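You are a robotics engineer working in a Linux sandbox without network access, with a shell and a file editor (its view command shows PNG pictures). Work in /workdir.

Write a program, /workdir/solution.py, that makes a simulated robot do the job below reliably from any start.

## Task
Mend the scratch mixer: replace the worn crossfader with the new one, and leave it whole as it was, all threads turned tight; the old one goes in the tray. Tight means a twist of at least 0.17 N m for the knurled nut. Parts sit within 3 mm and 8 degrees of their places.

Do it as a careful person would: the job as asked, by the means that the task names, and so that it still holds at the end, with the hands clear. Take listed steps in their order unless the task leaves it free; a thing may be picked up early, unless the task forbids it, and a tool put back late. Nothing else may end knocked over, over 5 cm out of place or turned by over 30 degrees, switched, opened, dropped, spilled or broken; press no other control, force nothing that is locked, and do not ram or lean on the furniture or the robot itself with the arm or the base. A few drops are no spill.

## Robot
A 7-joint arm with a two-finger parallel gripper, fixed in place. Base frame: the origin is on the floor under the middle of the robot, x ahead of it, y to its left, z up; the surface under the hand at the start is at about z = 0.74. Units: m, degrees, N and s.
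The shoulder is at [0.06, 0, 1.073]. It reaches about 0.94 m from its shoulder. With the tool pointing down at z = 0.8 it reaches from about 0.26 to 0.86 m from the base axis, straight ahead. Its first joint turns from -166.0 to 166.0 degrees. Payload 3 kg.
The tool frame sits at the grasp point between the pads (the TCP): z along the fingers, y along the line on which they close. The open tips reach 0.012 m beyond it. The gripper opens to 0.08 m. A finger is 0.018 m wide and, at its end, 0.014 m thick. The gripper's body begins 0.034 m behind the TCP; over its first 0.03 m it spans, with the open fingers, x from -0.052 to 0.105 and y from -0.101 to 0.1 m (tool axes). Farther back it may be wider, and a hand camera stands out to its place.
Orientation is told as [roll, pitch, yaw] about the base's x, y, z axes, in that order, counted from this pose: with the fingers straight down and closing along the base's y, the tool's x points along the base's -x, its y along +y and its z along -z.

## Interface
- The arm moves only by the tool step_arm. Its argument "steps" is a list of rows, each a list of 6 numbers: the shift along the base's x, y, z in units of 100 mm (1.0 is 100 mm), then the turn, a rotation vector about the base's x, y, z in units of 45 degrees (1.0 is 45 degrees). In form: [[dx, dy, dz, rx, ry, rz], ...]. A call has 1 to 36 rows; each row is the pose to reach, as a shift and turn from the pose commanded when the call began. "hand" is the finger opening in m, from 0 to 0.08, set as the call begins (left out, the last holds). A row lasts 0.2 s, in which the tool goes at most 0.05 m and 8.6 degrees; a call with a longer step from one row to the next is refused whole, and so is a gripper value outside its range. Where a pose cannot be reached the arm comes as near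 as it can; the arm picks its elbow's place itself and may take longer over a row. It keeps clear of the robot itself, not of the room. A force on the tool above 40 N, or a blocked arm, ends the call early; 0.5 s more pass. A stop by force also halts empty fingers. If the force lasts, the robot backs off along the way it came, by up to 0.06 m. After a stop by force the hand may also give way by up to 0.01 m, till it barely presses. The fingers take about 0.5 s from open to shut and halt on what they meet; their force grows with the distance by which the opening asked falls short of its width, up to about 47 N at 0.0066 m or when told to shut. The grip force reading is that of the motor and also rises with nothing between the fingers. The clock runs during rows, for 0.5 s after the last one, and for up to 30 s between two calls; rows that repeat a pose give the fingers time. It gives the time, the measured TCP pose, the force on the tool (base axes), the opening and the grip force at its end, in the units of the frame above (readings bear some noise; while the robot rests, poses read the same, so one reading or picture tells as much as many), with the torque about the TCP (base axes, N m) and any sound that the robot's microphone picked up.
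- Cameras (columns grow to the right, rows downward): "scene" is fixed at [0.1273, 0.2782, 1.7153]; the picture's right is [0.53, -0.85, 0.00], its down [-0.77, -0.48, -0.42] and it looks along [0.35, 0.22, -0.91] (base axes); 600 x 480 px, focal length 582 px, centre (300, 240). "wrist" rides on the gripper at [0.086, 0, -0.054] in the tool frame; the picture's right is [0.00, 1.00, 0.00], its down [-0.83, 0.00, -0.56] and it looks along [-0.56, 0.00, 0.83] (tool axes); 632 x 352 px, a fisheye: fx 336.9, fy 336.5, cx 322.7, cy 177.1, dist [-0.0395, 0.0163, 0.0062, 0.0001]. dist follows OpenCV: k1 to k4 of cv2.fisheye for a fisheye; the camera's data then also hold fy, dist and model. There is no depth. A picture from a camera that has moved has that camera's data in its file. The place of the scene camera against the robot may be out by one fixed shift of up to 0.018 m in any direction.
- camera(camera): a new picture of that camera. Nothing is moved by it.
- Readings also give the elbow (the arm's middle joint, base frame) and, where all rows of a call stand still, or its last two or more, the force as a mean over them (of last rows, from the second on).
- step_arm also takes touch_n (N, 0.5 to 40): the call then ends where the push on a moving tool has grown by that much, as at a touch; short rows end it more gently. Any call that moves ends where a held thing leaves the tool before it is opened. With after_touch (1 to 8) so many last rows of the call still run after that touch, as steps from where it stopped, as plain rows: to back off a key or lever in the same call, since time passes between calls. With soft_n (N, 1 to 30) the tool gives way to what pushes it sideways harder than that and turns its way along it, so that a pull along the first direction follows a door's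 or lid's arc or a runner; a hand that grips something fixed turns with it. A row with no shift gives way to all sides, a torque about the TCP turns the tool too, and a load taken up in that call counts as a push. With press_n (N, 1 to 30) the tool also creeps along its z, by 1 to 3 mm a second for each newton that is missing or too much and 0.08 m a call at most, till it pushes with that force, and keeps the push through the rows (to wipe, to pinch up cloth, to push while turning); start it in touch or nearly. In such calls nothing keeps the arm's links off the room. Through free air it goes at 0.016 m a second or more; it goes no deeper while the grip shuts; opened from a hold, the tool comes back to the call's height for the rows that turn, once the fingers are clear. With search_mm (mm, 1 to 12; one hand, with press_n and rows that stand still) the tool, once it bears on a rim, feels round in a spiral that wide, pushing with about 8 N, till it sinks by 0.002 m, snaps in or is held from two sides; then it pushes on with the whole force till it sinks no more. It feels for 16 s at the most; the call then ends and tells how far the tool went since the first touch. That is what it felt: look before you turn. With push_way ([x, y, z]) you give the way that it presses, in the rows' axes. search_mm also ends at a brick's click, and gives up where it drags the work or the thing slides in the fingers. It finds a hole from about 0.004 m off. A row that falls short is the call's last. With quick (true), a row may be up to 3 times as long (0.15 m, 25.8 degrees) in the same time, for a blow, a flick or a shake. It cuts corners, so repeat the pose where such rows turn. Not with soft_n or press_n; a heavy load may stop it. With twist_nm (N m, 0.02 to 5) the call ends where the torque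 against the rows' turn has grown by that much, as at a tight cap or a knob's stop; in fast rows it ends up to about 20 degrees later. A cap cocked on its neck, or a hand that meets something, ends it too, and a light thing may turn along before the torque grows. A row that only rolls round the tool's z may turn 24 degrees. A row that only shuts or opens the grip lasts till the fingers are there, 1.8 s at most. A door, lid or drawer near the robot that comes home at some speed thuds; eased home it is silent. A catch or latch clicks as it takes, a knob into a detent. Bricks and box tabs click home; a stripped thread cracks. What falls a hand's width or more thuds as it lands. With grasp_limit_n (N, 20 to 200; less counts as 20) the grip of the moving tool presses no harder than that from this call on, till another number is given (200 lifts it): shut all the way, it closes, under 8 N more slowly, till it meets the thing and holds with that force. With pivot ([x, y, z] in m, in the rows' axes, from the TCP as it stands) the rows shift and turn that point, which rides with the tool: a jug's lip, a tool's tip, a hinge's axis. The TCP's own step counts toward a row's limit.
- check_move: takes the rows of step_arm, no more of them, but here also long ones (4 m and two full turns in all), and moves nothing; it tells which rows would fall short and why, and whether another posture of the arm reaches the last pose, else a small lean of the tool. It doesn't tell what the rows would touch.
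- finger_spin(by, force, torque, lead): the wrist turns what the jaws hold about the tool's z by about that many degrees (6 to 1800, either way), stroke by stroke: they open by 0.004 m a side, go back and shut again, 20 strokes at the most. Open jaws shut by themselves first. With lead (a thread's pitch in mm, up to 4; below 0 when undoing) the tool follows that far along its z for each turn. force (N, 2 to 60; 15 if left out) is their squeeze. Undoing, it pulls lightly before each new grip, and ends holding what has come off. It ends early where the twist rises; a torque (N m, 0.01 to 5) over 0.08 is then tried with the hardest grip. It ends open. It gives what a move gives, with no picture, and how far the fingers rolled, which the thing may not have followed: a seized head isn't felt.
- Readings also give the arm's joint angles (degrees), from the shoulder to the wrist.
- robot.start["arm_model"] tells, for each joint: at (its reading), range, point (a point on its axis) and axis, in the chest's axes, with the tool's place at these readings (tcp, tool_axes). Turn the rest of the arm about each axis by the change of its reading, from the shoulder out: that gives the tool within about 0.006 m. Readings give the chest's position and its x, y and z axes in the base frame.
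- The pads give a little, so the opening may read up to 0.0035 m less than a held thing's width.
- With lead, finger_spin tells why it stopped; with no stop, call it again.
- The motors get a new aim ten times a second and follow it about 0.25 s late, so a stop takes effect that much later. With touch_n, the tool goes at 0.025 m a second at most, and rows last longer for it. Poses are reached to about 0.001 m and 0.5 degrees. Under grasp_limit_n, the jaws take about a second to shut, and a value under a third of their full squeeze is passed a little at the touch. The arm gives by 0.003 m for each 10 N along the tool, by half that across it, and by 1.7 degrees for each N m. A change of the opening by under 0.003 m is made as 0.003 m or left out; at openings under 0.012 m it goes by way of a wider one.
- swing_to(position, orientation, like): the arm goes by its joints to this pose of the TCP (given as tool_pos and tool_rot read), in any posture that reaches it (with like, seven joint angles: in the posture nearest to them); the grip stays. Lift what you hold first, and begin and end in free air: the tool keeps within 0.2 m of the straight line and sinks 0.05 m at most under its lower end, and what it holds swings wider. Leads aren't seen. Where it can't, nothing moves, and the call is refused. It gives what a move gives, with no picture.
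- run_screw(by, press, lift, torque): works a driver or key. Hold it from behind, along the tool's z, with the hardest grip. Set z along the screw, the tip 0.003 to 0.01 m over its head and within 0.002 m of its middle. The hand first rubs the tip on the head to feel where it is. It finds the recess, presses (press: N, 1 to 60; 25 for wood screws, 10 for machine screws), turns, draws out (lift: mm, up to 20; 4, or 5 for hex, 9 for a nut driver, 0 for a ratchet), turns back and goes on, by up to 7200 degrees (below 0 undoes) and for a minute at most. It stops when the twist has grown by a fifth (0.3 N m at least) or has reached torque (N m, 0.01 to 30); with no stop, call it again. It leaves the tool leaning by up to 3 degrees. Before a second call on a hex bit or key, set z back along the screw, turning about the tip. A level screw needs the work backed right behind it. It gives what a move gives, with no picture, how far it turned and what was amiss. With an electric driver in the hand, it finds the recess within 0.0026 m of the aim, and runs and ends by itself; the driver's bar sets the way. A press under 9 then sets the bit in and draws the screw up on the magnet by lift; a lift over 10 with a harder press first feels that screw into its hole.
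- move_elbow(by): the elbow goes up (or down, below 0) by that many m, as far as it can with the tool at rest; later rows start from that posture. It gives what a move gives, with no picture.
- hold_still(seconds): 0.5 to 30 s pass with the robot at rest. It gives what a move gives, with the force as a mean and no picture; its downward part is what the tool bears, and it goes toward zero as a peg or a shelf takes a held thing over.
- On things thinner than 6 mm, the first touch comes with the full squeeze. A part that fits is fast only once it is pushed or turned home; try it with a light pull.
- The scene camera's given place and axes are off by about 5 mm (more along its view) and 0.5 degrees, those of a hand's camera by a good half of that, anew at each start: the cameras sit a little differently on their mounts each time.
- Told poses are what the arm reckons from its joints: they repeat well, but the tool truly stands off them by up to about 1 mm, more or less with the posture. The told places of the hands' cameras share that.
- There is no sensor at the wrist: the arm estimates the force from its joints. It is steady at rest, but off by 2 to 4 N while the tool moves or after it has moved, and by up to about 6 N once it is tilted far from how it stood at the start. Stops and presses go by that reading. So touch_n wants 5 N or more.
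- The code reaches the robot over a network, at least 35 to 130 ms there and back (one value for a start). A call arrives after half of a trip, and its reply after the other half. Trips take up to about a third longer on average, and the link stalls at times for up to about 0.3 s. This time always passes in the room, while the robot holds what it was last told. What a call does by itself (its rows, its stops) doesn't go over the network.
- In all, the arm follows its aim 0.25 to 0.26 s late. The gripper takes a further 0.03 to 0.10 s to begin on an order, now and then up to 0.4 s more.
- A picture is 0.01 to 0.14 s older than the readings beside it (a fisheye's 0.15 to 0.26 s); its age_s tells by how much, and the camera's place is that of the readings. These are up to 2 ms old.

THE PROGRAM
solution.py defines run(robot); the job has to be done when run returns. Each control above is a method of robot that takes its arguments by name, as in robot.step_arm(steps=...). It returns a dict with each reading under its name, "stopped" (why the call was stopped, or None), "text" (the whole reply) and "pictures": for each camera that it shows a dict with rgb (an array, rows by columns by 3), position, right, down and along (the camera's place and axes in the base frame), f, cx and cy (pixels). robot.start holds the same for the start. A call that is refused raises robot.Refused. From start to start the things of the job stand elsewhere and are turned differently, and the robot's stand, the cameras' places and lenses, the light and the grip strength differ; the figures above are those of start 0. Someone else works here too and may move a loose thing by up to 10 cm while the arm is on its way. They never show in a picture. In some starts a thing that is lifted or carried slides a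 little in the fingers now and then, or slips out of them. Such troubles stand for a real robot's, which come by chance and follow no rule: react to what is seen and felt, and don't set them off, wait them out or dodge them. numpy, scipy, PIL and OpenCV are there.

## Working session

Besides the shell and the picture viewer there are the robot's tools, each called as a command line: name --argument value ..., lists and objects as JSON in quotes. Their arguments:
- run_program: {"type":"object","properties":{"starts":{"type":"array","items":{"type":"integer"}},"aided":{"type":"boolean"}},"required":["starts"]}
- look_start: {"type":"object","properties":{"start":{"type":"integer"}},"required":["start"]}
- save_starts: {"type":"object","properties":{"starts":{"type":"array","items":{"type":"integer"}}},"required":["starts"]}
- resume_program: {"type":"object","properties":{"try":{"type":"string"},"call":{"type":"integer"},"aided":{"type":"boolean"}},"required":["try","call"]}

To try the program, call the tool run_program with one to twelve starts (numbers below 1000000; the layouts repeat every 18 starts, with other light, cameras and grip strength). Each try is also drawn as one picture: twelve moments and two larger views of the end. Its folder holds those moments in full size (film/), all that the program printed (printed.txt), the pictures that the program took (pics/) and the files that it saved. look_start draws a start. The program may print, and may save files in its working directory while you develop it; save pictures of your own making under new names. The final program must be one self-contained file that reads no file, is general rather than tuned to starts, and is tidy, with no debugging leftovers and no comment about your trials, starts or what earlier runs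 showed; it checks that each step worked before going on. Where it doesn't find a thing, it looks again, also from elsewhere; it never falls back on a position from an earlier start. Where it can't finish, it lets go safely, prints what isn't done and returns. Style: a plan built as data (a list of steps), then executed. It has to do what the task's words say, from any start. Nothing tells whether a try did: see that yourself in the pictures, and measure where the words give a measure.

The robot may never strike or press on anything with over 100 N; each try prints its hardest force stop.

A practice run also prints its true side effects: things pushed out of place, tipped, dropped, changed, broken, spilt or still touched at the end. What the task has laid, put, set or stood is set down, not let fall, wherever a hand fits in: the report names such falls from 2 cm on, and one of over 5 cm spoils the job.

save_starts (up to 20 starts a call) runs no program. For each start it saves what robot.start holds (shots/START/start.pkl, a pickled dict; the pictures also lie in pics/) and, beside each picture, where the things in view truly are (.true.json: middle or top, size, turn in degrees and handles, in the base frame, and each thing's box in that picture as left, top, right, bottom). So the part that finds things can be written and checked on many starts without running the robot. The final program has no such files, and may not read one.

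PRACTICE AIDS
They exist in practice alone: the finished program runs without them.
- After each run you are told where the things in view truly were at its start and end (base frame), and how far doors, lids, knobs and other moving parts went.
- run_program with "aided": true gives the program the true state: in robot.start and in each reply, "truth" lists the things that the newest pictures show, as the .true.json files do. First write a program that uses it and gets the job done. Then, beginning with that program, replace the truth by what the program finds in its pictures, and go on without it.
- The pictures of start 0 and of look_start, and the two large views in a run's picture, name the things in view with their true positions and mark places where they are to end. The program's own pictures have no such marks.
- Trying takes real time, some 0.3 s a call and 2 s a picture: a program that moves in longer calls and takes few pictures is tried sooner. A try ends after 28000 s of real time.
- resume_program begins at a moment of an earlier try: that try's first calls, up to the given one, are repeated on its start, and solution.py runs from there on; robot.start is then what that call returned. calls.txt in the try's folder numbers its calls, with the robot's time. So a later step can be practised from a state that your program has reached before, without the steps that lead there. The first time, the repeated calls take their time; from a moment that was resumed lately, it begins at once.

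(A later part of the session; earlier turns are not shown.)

```bash
cd /workdir; sed -n 1,62p runs/068_start136/log.txt | cut -c1-260
```

```text
[  0    0.0] ===== find the mixer, the tray and the new fader
[  1    0.0]    view 1 scene
[  2    5.2]    x9  [662.5, -28.9, 989.7] [0.0, 0.1, -43.4] F [1.2, -0.2, 0.5] gap 80.0 J 13 14 -17 112 5 53 37 
[  3    5.2]    view 2 wrist
[  4    7.9]    x9  [319.2, 224.6, 1090.2] [0.0, -0.2, 35.3] F [1.4, -0.5, 0.3] gap 80.0 J 40 -38 0 151 0 66 5 
[  5    7.9]    view 3 wrist
[  6   12.9]    x10  [652.4, -44.9, 989.4] [0.0, 0.1, -42.7] F [0.4, -0.2, -0.7] gap 80.0 J 12 13 -17 114 5 53 34 
[  7   12.9]    view 4 wrist
[  8   16.4]    x14  [100.3, 376.4, 1089.5] [0.1, -0.2, 75.0] F [1.3, -0.7, 0.1] gap 80.0 J 65 -32 16 146 9 65 0 
[  9   16.4]    view 5 wrist
[ 10   21.5]    x11  [388.6, -33.8, 1090.1] [0.0, 0.1, -5.2] F [1.1, -1.1, -0.5] gap 80.0 J 15 -43 -19 152 -13 69 11 
[ 11   21.5]    view 6 wrist
[ 12   26.1]    x7  [652.2, -42.0, 990.2] [-0.3, 0.1, -42.7] F [1.0, -0.4, 0.3] gap 80.0 J 16 13 -21 114 5 53 34 
[ 13   26.1]    view 7 wrist
[ 14   32.8]    x18  [-129.1, 357.3, 1084.8] [0.1, -0.2, 106.4] F [1.0, -0.9, 0.4] gap 80.0 J -21 32 143 142 -20 66 28 out of reach, approached as far as the arm can: row 17 (row 17: the arm would meet the robot's body; short by 0.038 m and 9.0 degrees)
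[ 14   32.8] UNTWIST [-21.9, 32.4, 143.8, 142.3, -20.2, 66.0, 28.4]
[ 15   33.7]    x2  [-128.7, 357.3, 1089.7] [0.2, -0.2, 106.2] F [1.2, -0.8, -0.7] gap 80.0 J -21 32 144 141 -20 66 28 
[ 16   36.6]    x8  [-203.3, 564.9, 1040.1] [0.0, 0.2, 154.6] F [1.1, -1.3, -0.4] gap 80.0 J 57 31 68 102 -31 68 -19 
[ 17   39.3]    swing_to {'position': [-0.2033, 0.5649, 1.0401], 'orientation': [0.0, 0.2, 154.6], 'like': [np.float64(109.86585308323593), 10, 0, 115, 0, 55, -45]} [-203.6, 565.1, 1040.3] [0.0, 0.5, 154.8] F [0.2, -1.3, -0.9] gap 80.0 J 113 14 1 103 0 62 -39 
[ 18   43.0]    x6  [-164.6, 353.0, 1089.6] [-0.3, -0.6, 114.9] F [0.8, -0.4, 0.5] gap 80.0 J 6 43 125 138 -36 74 37 
[ 19   43.0]    view 8 wrist
[ 20   45.9]    x2  [-164.7, 353.3, 1095.0] [0.1, -0.3, 114.9] F [1.5, -1.0, -1.8] gap 80.0 J 6 43 126 137 -35 74 37 
[ 21   45.9]    view 9 scene
[ 22   48.0]    x2  [-164.7, 353.1, 1090.3] [0.0, -0.3, 114.9] F [0.5, 0.2, 0.3] gap 80.0 J 6 43 125 137 -35 74 37 
[ 22   48.0] ELBOW OUT
[ 23   48.9]    move_elbow {'by': 0.3} [-164.7, 353.2, 1090.4] [0.1, -0.3, 114.9] F [0.5, 0.2, 0.4] gap 80.0 J 6 43 125 137 -35 74 37 out of reach, approached as far as the arm can: row 1
[ 24   49.8]    x2  [-164.6, 353.0, 1089.4] [0.1, 0.4, 114.9] F [0.2, -0.4, 0.6] gap 80.0 J 6 43 125 137 -35 74 37 
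[ 24   49.8] UNTWIST [6.9, 43.3, 125.3, 137.5, -35.2, 74.6, 37.0]
[ 25   50.8]    x2  [-165.2, 353.7, 1094.7] [0.2, 0.4, 114.9] F [1.2, -1.8, -2.2] gap 80.0 J 6 43 125 136 -34 75 36 
[ 26   52.9]    x8  [-253.4, 544.0, 1039.6] [0.1, 0.5, 159.9] F [1.7, -0.6, -0.7] gap 80.0 J 58 42 77 99 -43 74 -13 
[ 27   55.9]    swing_to {'position': [-0.2534, 0.544, 1.0396], 'orientation': [0.1, 0.5, 159.9], 'like': [np.float64(114.99911962970843), 10, 0, 115, 0, 55, -45]} [-253.8, 544.0, 1040.0] [0.3, 0.4, 159.9] F [1.7, -0.8, 0.0] gap 80.0 J 118 15 1 102 0 62 -39 
[ 28   59.4]    x5  [-164.0, 353.6, 1089.9] [-0.3, -0.2, 114.9] F [1.0, -1.3, -0.2] gap 80.0 J 6 43 125 137 -35 74 37 
[ 29   59.4]    view 10 wrist
[ 30   63.6]    x6  [-214.8, 312.7, 1089.0] [-0.2, 0.0, 124.9] F [0.8, -0.6, 0.8] gap 80.0 J 47 89 121 133 -66 112 60 out of reach, approached as far as the arm can: row 2 (row 2: the arm would meet the robot's body; short by 0.042 m and 6.0 degrees)
[ 30   63.6] ELBOW OUT
[ 31   64.4]    move_elbow {'by': 0.3} [-214.5, 312.9, 1089.1] [-0.1, 0.0, 124.8] F [0.7, -0.6, 0.8] gap 80.0 J 47 89 121 133 -66 112 60 out of reach, approached as far as the arm can: row 1
[ 32   65.2]    x5  [-214.5, 313.0, 1089.2] [-0.1, 0.0, 124.8] F [0.7, -0.5, 0.8] gap 80.0 J 47 89 121 133 -66 112 60 out of reach, approached as far as the arm can: row 1 (row 1: the arm would meet the robot's body; short by 0.051 m and 8.0 degrees)
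[ 32   65.2] UNTWIST [47.3, 89.0, 121.9, 133.3, -66.2, 112.0, 60.7]
[ 33   66.1]    x2  [-214.5, 312.8, 1094.7] [-0.1, 0.0, 124.8] F [0.5, -0.4, -0.6] gap 80.0 J 47 88 122 132 -65 112 60 
[ 34   68.3]    x8  [-338.9, 495.3, 1040.8] [0.1, 0.2, 169.6] F [-0.1, -1.8, 0.4] gap 80.0 J 70 80 104 95 -79 103 -2 
[ 35   69.9]    x8  [-348.4, 273.7, 1073.5] [-0.4, -0.1, 159.5] F [-0.1, -0.4, 0.9] gap 80.0 J 66 79 113 122 -68 103 34 out of reach, approached as far as the arm can: row 5 (row 5: the arm would meet the robot's body; short by 0.015 m and 1.0 degrees)
[ 35   69.9] !!!!! SETBACK the arm did not get where it was sent
[ 36   70.8]    x2  [-348.6, 273.4, 1079.0] [-0.2, 0.0, 159.6] F [1.2, -0.1, -1.2] gap 80.0 J 66 78 113 122 -67 103 34 
[ 37   70.8]    view 11 scene
[ 38   72.5]    x3  [-348.6, 273.5, 1079.0] [-0.2, 0.0, 159.6] F [1.2, 0.0, -1.2] gap 80.0 J 66 78 113 122 -67 103 34 out of reach, approached as far as the arm can: row 1 (row 1: the arm would meet the robot's body; short by 0.027 m and 9.0 degrees)
[ 38   72.5] ELBOW OUT
[ 39   73.3]    move_elbow {'by': 0.3} [-348.6, 273.5, 1079.0] [-0.2, 0.0, 159.6] F [1.2, 0.0, -1.2] gap 80.0 J 66 78 113 122 -67 103 34 out of reach, approached as far as the arm can: row 1
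[ 40   74.1]    x2  [-348.6, 273.5, 1079.0] [-0.2, 0.0, 159.6] F [1.2, 0.0, -1.2] gap 80.0 J 66 78 113 122 -67 103 34 out of reach, approached as far as the arm can: row 1 (row 1: the arm would meet the robot's body; short by 0.054 m and 18.0 degrees)
[ 40   74.1] UNTWIST [66.8, 78.9, 113.7, 122.2, -67.6, 103.5, 34.3]
[ 41   75.0]    x2  [-348.5, 273.7, 1083.7] [-0.2, 0.0, 159.6] F [0.7, 0.0, -0.5] gap 80.0 J 66 78 114 121 -67 103 34 
[ 42   76.8]    x6  [-472.5, 370.9, 1039.5] [0.4, 0.1, -172.9] F [0.5, -1.6, -0.9] gap 80.0 J 87 78 102 91 -77 101 -4 
[ 43   78.2]    x5  [-348.6, 272.9, 1076.7] [0.1, 0.0, 153.3] F [0.1, -1.0, 0.5] gap 80.0 J 67 80 114 122 -68 104 41 out of reach, approached as far as the arm can: row 4 (row 4: the arm would meet the robot's body; short by 0.054 m and 11.0 degrees)
[ 43   78.2] !!!!! SETBACK the arm did not get where it was sent
[ 44   79.1]    x2  [-348.6, 273.0, 1081.8] [0.1, 0.2, 153.4] F [1.0, -0.5, -1.1] gap 80.0 J 67 80 114 121 -67 104 40 
[ 45   79.1]    view 12 scene
[ 46   80.9]    x2  [-348.6, 273.1, 1081.8] [0.1, 0.2, 153.3] F [1.0, -0.6, -1.2] gap 80.0 J 67 80 114 121 -67 104 40 out of reach, approached as far as the arm can: row 1 (row 1: the arm would meet the robot's body; short by 0.053 m and 11.0 degrees)
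[ 46   80.9] ELBOW OUT
[ 47   81.7]    move_elbow {'by': 0.3} [-348.6, 273.1, 1081.8] [0.1, 0.2, 153.3] F [0.9, -0.5, -1.2] gap 80.0 J 67 80 114 121 -67 104 40 out of reach, approached as far as the arm can: row 1
[ 48   82.5]    x2  [-348.6, 273.1, 1081.8] [0.1, 0.2, 153.3] F [0.9, -0.5, -1.1] gap 80.0 J 67 80 114 121 -67 104 40 out of reach, approached as far as the arm can: row 1 (row 1: the arm would meet the robot's body; short by 0.053 m and 11.0 degrees)
[ 48   82.5] UNTWIST [67.4, 80.0, 114.4, 121.7, -67.8, 104.7, 40.9]
[ 49   83.4]    x2  [-348.5, 273.0, 1087.4] [0.2, 0.2, 153.3] F [-0.2, -1.0, -1.1] gap 80.0 J 67 79 114 121 -67 105 40 
[ 50   85.2]    x6  [-471.8, 370.1, 1039.9] [0.3, -0.2, -172.8] F [0.7, -1.6, -0.2] gap 80.0 J 88 80 103 92 -79 102 -4 
```

View /workdir/runs/068_start136/film.png

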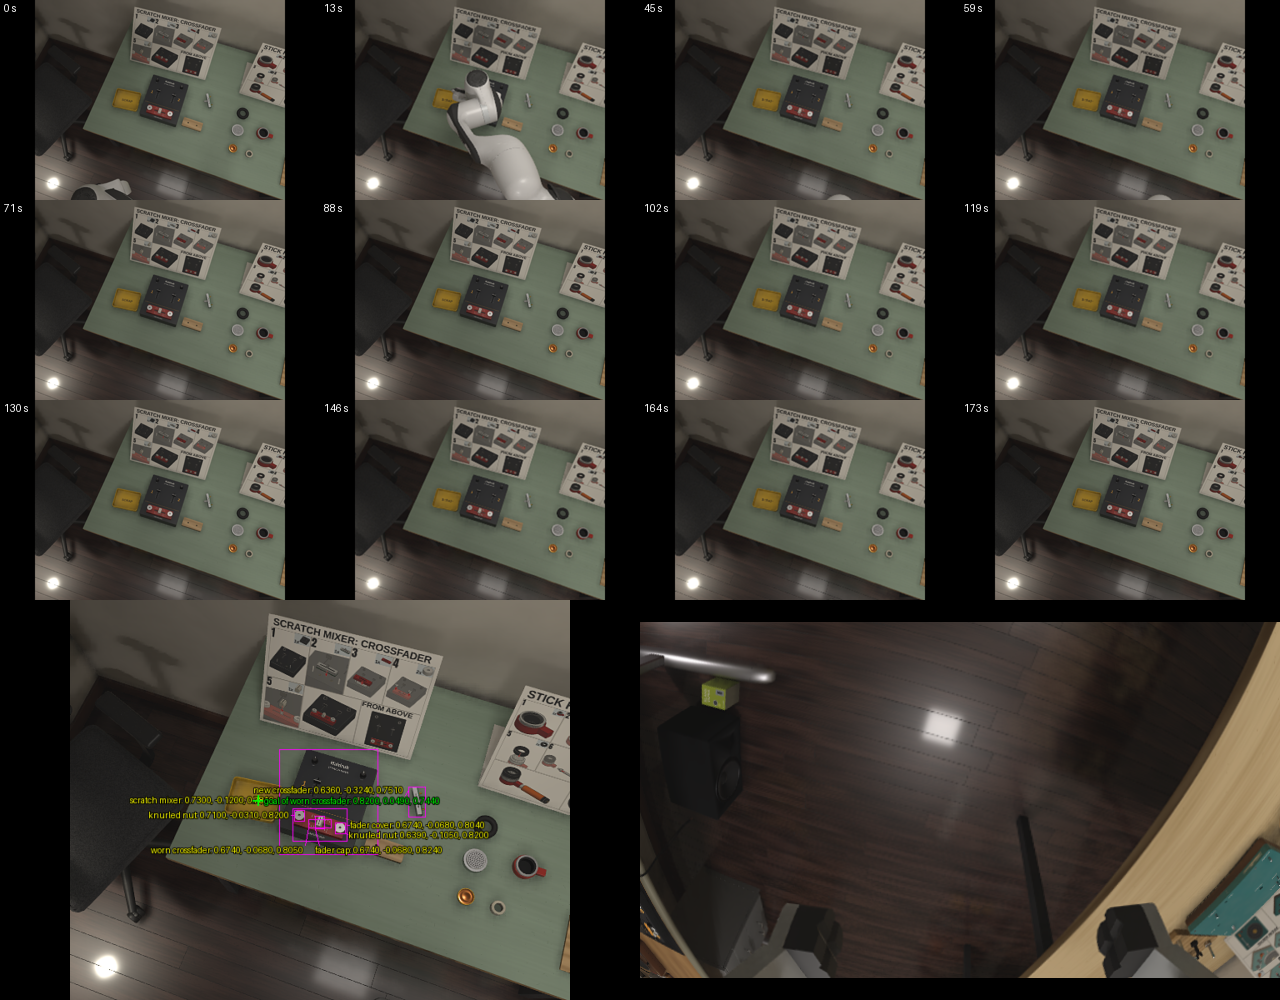

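```bash
cd /workdir; ls; wc -l src/*; cat build.sh; cat dev/t.py; cat dev/sub.py; cat dev/wall.py
```

```text
build.sh
dev
old
pics
runs
shots
solution.py
src
start0
  101 src/a_head.py
  163 src/b_shapes.py
  343 src/c_eye.py
  112 src/d_bench.py
  208 src/e_arm.py
  161 src/f_parts.py
  321 src/g_shop.py
  169 src/h_hand.py
  220 src/i_job.py
 1798 total
#!/bin/bash
cd /workdir
if [ "$1" = final ]; then cat src/[a-z]_*.py > solution.py; else cat src/[a-z]_*.py dev/hook.py $1 > solution.py; fi
python3 -c "import ast;ast.parse(open('solution.py').read())" && wc -l solution.py
import sys,pickle,json,time,glob
sys.path.insert(0,'/workdir/dev')
for _f in sorted(glob.glob('/workdir/src/[a-y]_*.py')): exec(compile(open(_f).read(),_f,'exec'))
def L(run,tag): return pickle.load(open(f'/workdir/runs/{run}/{tag}.pkl','rb'))
def toolpose(d):
    T=np.eye(4); T[:3,:3]=d['R']; T[:3,3]=d['p']; return T
def mkview(d,trim=np.eye(4)): return View(d['pic'],trim,draw_fingers(d['gap']).at(toolpose(d)))
def tr(d,name): return [t for t in d['truth'] if t['name']==name]
def overlay(view,placed,sc=3,crop=True,pad=25,gain=None,screen=False):
    ch,n,st,s=edge_profiles(view,placed,6); uv=view.project(placed.points[ch])
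    rgb=view.rgb-2; lo=np.zeros(2,int); hi=view.size
    if crop and len(uv): lo=np.maximum(uv.min(0)-pad,0).astype(int); hi=np.minimum(uv.max(0)+pad,view.size).astype(int)
    im=rgb[lo[1]:hi[1],lo[0]:hi[0]]; im=im*(gain or 200/np.percentile(im,99))
    if screen: im=im.copy(); im[view.hidden()[lo[1]:hi[1],lo[0]:hi[0]]]+=[0,0,50]
    if sc>20: sc=sc/max(im.shape[:2])
    im=cv2.resize(im.clip(0,255).astype(np.uint8)[...,::-1],None,fx=sc,fy=sc,interpolation=cv2.INTER_CUBIC)
    if len(uv):
        p,w=edge_peaks(st,s); sup=(w*np.exp(-.5*(p/1.2)**2)).max(1)
        for q,k in zip(uv,sup): cv2.circle(im,tuple(np.int32(((q-lo+.5)*sc-.5)*16)),16,(0,int(255*k),int(255*(1-k))),-1,cv2.LINE_AA,4)
    return im
def sheet(ims,cols,out='/tmp/a.png',labels=None):
    h=max(i.shape[0] for i in ims);w=max(i.shape[1] for i in ims)
    ims=[cv2.copyMakeBorder(i,0,h-i.shape[0],0,w-i.shape[1],0) for i in ims]
    for i,l in zip(ims,labels or []): cv2.putText(i,l,(4,14),0,0.45,(0,255,255),1)
    while len(ims)%cols: ims.append(ims[0]*0)
    cv2.imwrite(out,np.vstack([np.hstack(ims[i:i+cols]) for i in range(0,len(ims),cols)]))
def whole(cap=True,nuts=True,cover=True):
    s=[draw_mixer(),draw_fader('rust','any').at(shift(z=.055))]
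    if cover: s.append(draw_cover().at(shift(z=.055)))
    if nuts: s+=[draw_nut().at(shift(x,0,.073)) for x in (-.051,.051)]
    if cap: s.append(draw_cap().at(shift(z=.075)))
    return Shape.join(*s)
def fmt(p): return '%.2f %.2f %.2f yaw %.2f tilt %.2f'%(*(p[:3,3]*1000),bearing(p[:3,0]),angle_between(p[:3,2],UP))
def fmtt(t): return str(np.round(t[:3,3]*1000,2))+str(np.round(turn_between(np.eye(4),t),2))

def lying(t):
    u=heading(t['yaw']-90); c=np.array(t['centre'])-0.010*u; c[2]=.751
    return shift(*c)@turn(z=t['yaw'])@turn(x=90)
def truth(s):
    T = {}
    for c in ['scene', 'wrist']:
        for t in json.load(open(f'/workdir/shots/{s}/pics/000_{c}.true.json'))['things']: T[t['name']] = t
    return T
def start(s): return pickle.load(open(f'/workdir/shots/{s}/start.pkl', 'rb'))
def err(p,q,per=360): return 'none' if p is None else '%.1f/%.1f'%(apart(p[:3,3],q[:3,3])*1000,wrap(bearing(p[:3,0])-bearing(q[:3,0]),per))

def V(run,n):
    d=pickle.load(open(sorted(glob.glob(f'/workdir/runs/{run}*/v{n:03d}.pkl'),key=len)[0],'rb')); s=d['state']
    v=View(d['pic'],s['trim'],draw_fingers(s['gap']).at(s['tool'])) if 'dist' in d['pic'] and d['pic'].get('model')=='fisheye' else View(d['pic'])
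    v.d=d; v.s=s; return v
def shop_of(run,n):
    v=V(run,n); s=v.s; shop=Workshop.__new__(Workshop); shop.parts=make_parts(); shop.casing=draw_mixer(); shop.trim=s['trim']; shop.mixer=s['mixer']
    for k,p in s['parts'].items(): vars(shop.parts[k]).update(p)
    for p in shop.parts.values(): p.grip=p.top_grip
    a=shop.arm=Arm.__new__(Arm); a.shunned=[]; a.load=s['load'] and shop.parts[s['load']]; a.pose=a.aim=s['tool']; a.gap=s['gap']; a.shoulder=np.array([.06,0,1.073]); a.can_reach=lambda t:True
    b=sorted(glob.glob(f'/workdir/runs/{run}*/bench.pkl'),key=len)
    if b: shop.bench=Bench.__new__(Bench); vars(shop.bench).update(pickle.load(open(b[0],'rb'))); shop.bench.strangers=shop.bench.patch([])
    return shop,v
def draw_map(shop,marks=(),sc=3):
    h=np.max([shop.bench.heights,*map(shop.bench.heights_of,shop.things())],0); im=np.zeros(h.shape+(3,),np.uint8); im[shop.bench.table]=(60,90,60)
    im[h>0]=cv2.applyColorMap(np.uint8(np.clip(h/.1,0,1)*255),cv2.COLORMAP_JET)[h>0]
    im=cv2.resize(im,None,fx=sc,fy=sc,interpolation=cv2.INTER_NEAREST)
    for pts,col in marks:
        for p in pts: q=((p[:2]-shop.bench.corner)/shop.bench.CELL+.5)*sc; cv2.circle(im,(int(q[1]),int(q[0])),1,col,-1)
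    a=shop.bench.cells(np.array([.15,-.45]))*sc; b=shop.bench.cells(np.array([1.0,.85]))*sc
    return im[a[0]:b[0],a[1]:b[1]][::-1,::-1].copy()
def sub(p,a,b):
    p='/workdir/src/'+p.replace('.py','')+'.py' if '/' not in p else p
    s=open(p).read(); assert a in s,(p,a); open(p,'w').write(s.replace(a,b))

# ---- dev fault injection: drop nuts and the cap beside the mixer's walls
SEED = 5
_park = park
def park(shop):
    arm, part = shop.arm, shop.arm.load
    if 'rng' not in DEV: DEV.update(rng=np.random.default_rng(SEED + int(abs(arm.pose[:3, 3] @ [1e4, 1e6, 1e5]))), dropped=[])
    rng = DEV['rng']
    if (part.is_nut() or part.name == 'cap') and part.name not in DEV['dropped']:
        DEV['dropped'].append(part.name)
        back = arm.aim
        for _ in range(60):
            wall = rng.choice(4, p=[.5, .2, .15, .15]); s = rng.uniform(-.8, .8); d = rng.uniform(0.013, 0.02)
            n = np.array([(-1, 0, 0), (1, 0, 0), (0, -1, 0), (0, 1, 0)][wall], float)
            place = apply(shop.mixer, MIXER_MIDDLE + (WALLS + d) * n + s * WALLS * abs(n[[1, 0, 2]]))
            tilt = rng.choice([0, 20, 35, 45]); az = rng.uniform(0, 360)
            pose = shift(*place[:2], TABLE_Z + rng.uniform(0.05, 0.075)) @ turn(*tilt * heading(az)) @ turn(z=rng.uniform(0, 360))
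            tool = pose @ inverse(part.hold)
            if radius_of(place) < 0.8 and shop.awkwardness([tool], 0.04)[0] < 1.5 and arm.can_reach(tool): break
        else:
            return _park(shop)
        arm.cruise += 0.04
        arm.travel(tool)
        log('>>>>> DROP', part.name, 'wall', wall, _f(pose)); print('DROP', part.name, 'wall', wall, 'tilt', tilt)
        arm.unload(); arm.fingers(0.04); arm.travel(back); arm.cruise -= 0.04
        part.pose = back @ part.hold
        raise Setback('dropped')
    return _park(shop)
PLAN = PLAN[:3] + PLAN[4:5]
```

```bash
cd /workdir; cat src/g_shop*
```

```text
# ------------------------------------------------------------------ knowing where things are

# Tool places and yaws in the mixer's frame from which the hand camera's mounting is worked out.
CLOSE_UPS = [((0.07, -0.02, 0.15), 45), ((0.0, 0.0, 0.125), 90),
             ((-0.07, -0.02, 0.15), 135), ((0.0, 0.0, 0.13), 180)]
NEAREST, FARTHEST = 0.3, 0.95  # the distances from the robot between which things are sought
EXPECTED, UNLIKELY = 0.07, -0.1  # added to the score of a pose that is as expected, or askew


def overview(azimuth, from_behind=False):
    radius, yaw = (0.6, azimuth + 140) if from_behind else (0.39, azimuth)
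    return tool_at(radius * heading(azimuth) + (TABLE_Z + 0.35) * UP, yaw)


class Workshop:
    """The arm, the mixer, the parts and the room around them."""

    def __init__(self, robot):
        self.arm = Arm(robot)
        self.casing, self.parts = draw_mixer(), make_parts()
        self.trim = np.eye(4)
        self.mixer = self.bench = self.snag = None

    def look(self, tool=None, wide_open=False, **options):
        """A view from the hand camera, from this pose if one is given."""
        if wide_open and not self.arm.load:
            options["hand"] = 0.08
        if tool is not None:
            self.arm.travel(tool, **options)
        view = View(self.arm.picture("wrist"), self.trim,
                    draw_fingers(self.arm.gap).at(self.arm.pose))
        part = self.arm.load
        if part is None:
            return view
        self.see_hold(part, view)
        return view.behind(part.shape.at(self.arm.pose @ part.hold))

    def see_hold(self, part, view):
        """Note how a part now sits in the fingers; tells whether it is seen there."""
        tool = self.arm.pose

        def fitted(x, z, pitch, leeway=1.0):
            return edge_fit([view], part.shape, tool @ shift(x, 0, z) @ turn(y=pitch) @ part.hold,
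                            leeway * np.array([0.004, 0.0007, 0.004, 1, 6, 1]), axes=tool[:3, :3])

        best = max((fitted(0, z, 0) for z in (0, 0.004)), key=support_of)
        if support_of(best) < 0.6:
            best = max((fitted(x, z, pitch) for x in (-0.006, 0, 0.006)
                        for z in (-0.004, 0.003, 0.01) for pitch in (-15, 0, 15)), key=support_of)
        seen, support = inverse(tool) @ best[0], support_of(best)
        moved = np.linalg.norm(place_of(seen) - place_of(part.hold)) > 0.0015 \
            or np.linalg.norm(turn_between(part.hold, seen)) > 3
        if moved and support > max(0.5, support_of(fitted(0, 0, 0, 0.03)) + 0.04):
            part.hold = seen
        return support > 0.5

    def assembly(self, without=None):
        seated = [part for part in self.parts.values() if part.seated and part is not without]
        return Shape.join(self.casing, *[part.shape.at(part.fit.seat) for part in seated])

    def loose(self, without=None):
        return [part for part in self.parts.values() if part.pose is not None
                and not part.seated and part not in (without, self.arm.load)]

    def stands(self):
        return [part for part in self.loose() if part.is_nut() and part.upright()]

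    def allow_headroom(self):
        """While the cover is being righted, it stands tall or hangs far below the hand."""
        cover = self.parts["cover"]
        self.arm.cruise = CRUISE_Z + (0.0 if cover.seated or cover.upright() else 0.1)

    def seat_of(self, part):
        return self.mixer @ part.fit.seat

    def find_mixer(self):
        """Pick the mixer out in a wide view, and make sure of it from above."""
        shape, ahead = self.assembly(), bearing(place_of(self.arm.pose))
        for side in (None, 0, 40, -40, 80, -80):
            view = View(self.arm.picture("scene")) if side is None \
                else self.look(overview(ahead + side))
            found = hunt(view, shape, [(UPRIGHT, range(0, 360, 15))], "black", TABLE_Z,
                         0.4 * heading(ahead), 0.7)
            score, pose = max(found, key=score_of, default=(0, None))
            if score > 0.4:
                view = self.look(pose @ tool_at((0, -0.04, 0.25), 90))
                score, pose = recognise(view, shape, [pose], 0.04)
                if score > 0.4:
                    self.mixer = pose
                    return view
        raise Setback("the mixer is not to be found")

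    def track_mixer(self, view):
        pose, support, _ = edge_fit([view], self.assembly(), self.mixer, (0.003, 0.003, 0, 0, 0, 1))
        if support < 0.45:
            self.find_mixer()
            raise Setback("the mixer was not where it had been")
        self.mixer = pose

    def calibrate(self, views):
        views = views + [self.look(self.mixer @ tool_at(*close_up)) for close_up in CLOSE_UPS]
        mixer, support, trim = edge_fit(views, self.assembly(), self.mixer, FLAT,
                                        (8, 6, 4, 3, 2, 1, 0.7, 0.7), trim=np.eye(4))
        if support < 0.55:
            raise Setback("the views of the mixer do not agree")
        self.mixer, self.trim = mixer, trim
        return views

    def map_bench(self, views):
        """Map what stands on the table; the things of the job are kept apart from the map."""
        ahead = bearing(place_of(self.mixer))
        wide = [self.look(overview(ahead + side)) for side in (25, -10, -45)]
        wide += [self.look(overview(ahead + side, True)) for side in (-45, -20, 10)]
        self.bench = Bench(wide + views, 0.4 * heading(ahead))
        for shape in self.things():
            self.bench.forget(shape)
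        return wide

    def things(self, without=None):
        """The mixer with what is on it, then the loose parts."""
        return [self.assembly(without).at(self.mixer), *map(Part.placed, self.loose(without))]

    def grounds_at(self, part, places):
        """The colour of what a part would rest on at each place; empty where it cannot be."""
        cover = self.parts["cover"]
        grounds = np.where(self.bench.table & ~self.bench.strangers, "table", "").astype("U6")
        for other in self.loose(without=part):
            if not other.fit:
                grounds[self.bench.patch(other.placed().corners)] = other.colour
        grounds[self.bench.patch(apply(self.mixer, self.casing.corners))] = "black"
        if cover.seated:
            grounds[self.bench.patch(apply(self.seat_of(cover), cover.shape.corners))] = "red"
        return grounds[tuple(np.moveaxis(self.bench.cells(places), -1, 0))]

    def ground_under(self, part, pose):
        return str(self.grounds_at(part, apply(pose, part.shape.middle())))

    def in_search_of(self, part, view):
        return view.among(Shape.join(*self.things(without=part)))

    def behind_mixer(self, eye, places):
        """The share of the places that the mixer hides from an eye."""
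        met, _ = self.casing.at(self.mixer).cast(eye, unit(places - eye))
        return np.mean(met < np.linalg.norm(places - eye, axis=1) - 0.02)

    def is_of_mixer(self, part, view, place):
        """Tells whether a view toward a place meets the mixer first, or a lookalike on it."""
        on_top = view.on_level(view.project(place), TABLE_Z + MIXER_TOP + 0.008)
        return self.behind_mixer(view.eye, place[None]) > 0 or (
            part.colour == "grey" and apart(on_top, apply(self.mixer, LOOKALIKES)).min() < 0.022)

    def could_be(self, part, pose, view):
        """Tells whether what a view shows at a pose is not known to be something else."""
        taken = [other.pose for other in self.loose(part)
                 if other.colour == part.colour and not (other.is_nut() and part.needs_stand())]
        taken += [self.seat_of(other) for other in self.parts.values() if other.seated
                  and not (part.fit and other.fit.seat[0, 3] == part.fit.seat[0, 3])]
        middle = apply(pose, part.shape.middle())
        return (part.may_be_at(pose) and all(apart(middle, place_of(p)) > 0.012 for p in taken)
                and not self.is_of_mixer(part, view, middle))

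    def sightings(self, part, view, near, reach):
        """The scores and poses with which a view may show the part, the likeliest first."""
        view, found = self.in_search_of(part, view), []
        for ground, level in GROUNDS.items():
            hunted = hunt(view, part.shape, part.rests, part.colour, TABLE_Z + level, near, reach,
                          lambda places: self.grounds_at(part, places) == ground)
            found += [(score, pose) for score, pose in hunted
                      if score > 0.4 * part.sure and self.could_be(part, pose, view)
                      and self.ground_under(part, pose) == ground]
        return sorted(found, key=score_of, reverse=True)

    def shows(self, view, part, others=()):
        """Tells whether the part is about where it was, or as otherwise sighted; notes where."""
        found = list(others)
        if part.pose is not None:
            score, pose = recognise(self.in_search_of(part, view), part.shape, [part.pose], 0.015)
            found.append((score + EXPECTED, pose))
        found = [(score, pose) for score, pose in found
                 if score > part.sure and part.may_be_at(pose)]
        if not found:
            return False
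        pose = max(found, key=score_of)[1]
        if part.pose is not None and abs(pose[2, 2]) > 0.9:
            back = bearing((inverse(pose) @ part.pose)[:3, 0])
            pose = pose @ turn(z=back if part.is_nut() else back - wrap(back, 180))
        part.pose = pose
        return True

    def lies_still(self, part):
        """Tells whether a part is in sight from here, and at one place in two pictures running."""
        for _ in range(2):
            before = place_of(part.pose)
            if not self.shows(self.look(), part):
                return False
            if apart(before, place_of(part.pose)) < 0.003:
                return True
        return False

    def look_at(self, place, level, sides=(0, 45, -45, 90, -90, 135)):
        """A view of a place from the handiest pose at this level, else from where the hand is."""
        outward, back = heading(bearing(place)), 0.45 * (level - CRUISE_Z)
        tools = [tool_at([*(place - back * heading(yaw) + out * outward)[:2], level], yaw)
                 for out in (0, -0.06, 0.04, -0.12) for yaw in bearing(place) + np.array(sides)]
        around = place + np.c_[circle(0.02, sides=8), np.zeros(8)]
        costs = self.awkwardness(tools, 0.08) + 0.01 * np.arange(len(tools))
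        costs += [3 * self.behind_mixer(apply(tool, CAMERA), around) ** 0.5 for tool in tools]
        index = self.first_in_reach(tools, costs, 3 * BUMP)
        return self.look(None if index is None else tools[index], wide_open=True)

    def confirm(self, part, pose):
        """Look closely for a part at a pose or right beside it; in doubt, from a second side."""
        place = apply(pose, part.shape.middle())
        for _ in range(2 if NEAREST < radius_of(place) < FARTHEST else 0):
            view = self.look_at(place, self.arm.cruise)
            found = self.sightings(part, view, place, 0.05)
            for _, guess in found[:2] + [(0, pose)] if part.fit else []:
                score, askew = propped(self.in_search_of(part, view), part.shape, guess)
                if self.could_be(part, askew, view):
                    found.append((score + UNLIKELY, askew))
            if self.shows(view, part, found):
                return True
            if all(score < 0.8 * part.sure for score, _ in found):
                break
            self.arm.shunned.append(self.arm.aim)
        return False

    def searches(self, part):
        """Views around a part's last place, along the mixer's walls and over the whole bench.

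        Each comes with the place and the reach of a search in it.
        """
        if part.pose is not None:
            near = place_of(part.pose)
            for sides in (0, 30, -30), (90, 120, -90):
                yield self.look_at(near, TABLE_Z + 0.2, sides), near, 0.2
            for foot in sorted(apply(self.mixer, WALL_FEET), key=lambda foot: apart(foot, near)):
                yield self.look_at(foot, TABLE_Z + 0.2), foot, 0.16
        for azimuth in bearing(place_of(self.mixer)) + np.array([-10, 25, 55, -45, -75]):
            yield self.look(overview(azimuth), wide_open=True), 0.6 * heading(azimuth), 0.4

    def locate(self, part):
        """Find a loose part: where it was, then around there, then all over the bench."""
        if part.pose is not None:
            if part.fit and apart(place_of(part.pose), place_of(self.seat_of(part))) < 0.03:
                part.pose = self.seat_of(part)
                if self.on_seat(part):
                    return
            if self.confirm(part, part.pose):
                return
        tried = []
        for search in self.searches(part):
            for _, pose in self.sightings(part, *search)[:2]:
                if all(apart(place_of(pose), place) > 0.02 for place in tried):
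                    tried.append(place_of(pose))
                    if self.confirm(part, pose):
                        return
        part.misses.clear()
        raise Setback(f"the {part.name} is not to be found")

    def in_tray(self, part):
        """See whether the tray's floor shows a good patch of the part's colour."""
        tray = self.parts["tray"]
        view = self.look_at(place_of(tray.pose), CRUISE_Z)
        floor = np.broadcast_arrays(np.linspace(-58, 58, 30)[:, None], np.linspace(-43, 43, 22), 12)
        pixels = view.project(apply(tray.pose, np.stack(floor, -1) / 1000))
        return ((view.sample(view.match(part.colour), pixels) > 0.5).mean() > 0.06
                and (view.sample(view.match(tray.colour), pixels) > 0.5).mean() > 0.3)

    def over_seat(self, part):
        """Look at the mixer from above a part's seat, and note where it stands now."""
        tool = at_least(raised(self.seat_of(part) @ part.top_grip.frame, 0.04), CRUISE_Z)
        view = self.look(tool, wide_open=True)
        self.track_mixer(view)
        return view

    def standoff(self, part, view):
        """How far a part stands above its seat; a lot if it is not seen there."""
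        seat = self.seat_of(part)
        view = view.behind(self.assembly(part).at(self.mixer))
        tries = [edge_fit([view], part.shape, raised(seat, height), (5e-4, 5e-4, 0.004, 0, 0, 0))
                 for height in np.arange(0, part.fit.entry + 0.002, 0.004)]
        pose, support, _ = max(tries, key=support_of)
        return pose[2, 3] - seat[2, 3] if support > 0.5 else np.inf

    def on_seat(self, part):
        """See whether a part is on its seat, home or not."""
        height = self.standoff(part, self.over_seat(part))
        part.seated = height < 0.04
        if part.seated or part.pose is None:
            part.pose = raised(self.seat_of(part), height if 0.002 < height < 0.04 else 0)
        return part.seated

    def note_snag(self):
        """Fingers that are stopped twice at one place have found something that the map lacks."""
        place = place_of(self.arm.pose)
        self.arm.shunned.append(self.arm.pose)
        if self.snag is not None and apart(self.snag, place) < 0.01:
            points = apply(self.arm.pose, underside(self.arm.gap))
            self.bench.block(points[points[:, 2] < TABLE_Z + 0.03])
        self.snag = place

    def awkwardness(self, tools, opening, without=None, more=np.zeros((0, 3))):
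        """For each tool pose, a cost for crowding and strain; more points may ride along."""
        tools = np.asarray(tools)
        points = np.concatenate([hand_points(tools, opening), carried(tools, more)], axis=1)
        mixer, *things = self.things(without)
        leeway = (abs(apply(inverse(self.mixer), points) - MIXER_MIDDLE) - WALLS).max(-1).min(-1)
        scraping = np.clip(4 - 1000 * leeway, 0, 10)
        return self.bench.crowding(points, mixer, things) + scraping + self.arm.strain(tools)

    def first_in_reach(self, tools, costs, limit=np.inf):
        """Which of the tool poses in reach costs least; None if none keeps to a given limit."""
        for index in np.argsort(costs)[:25]:
            if costs[index] < limit and self.arm.can_reach(tools[index]):
                return index
        if limit == np.inf:
            raise Setback("no pose is in reach")
        return None
```

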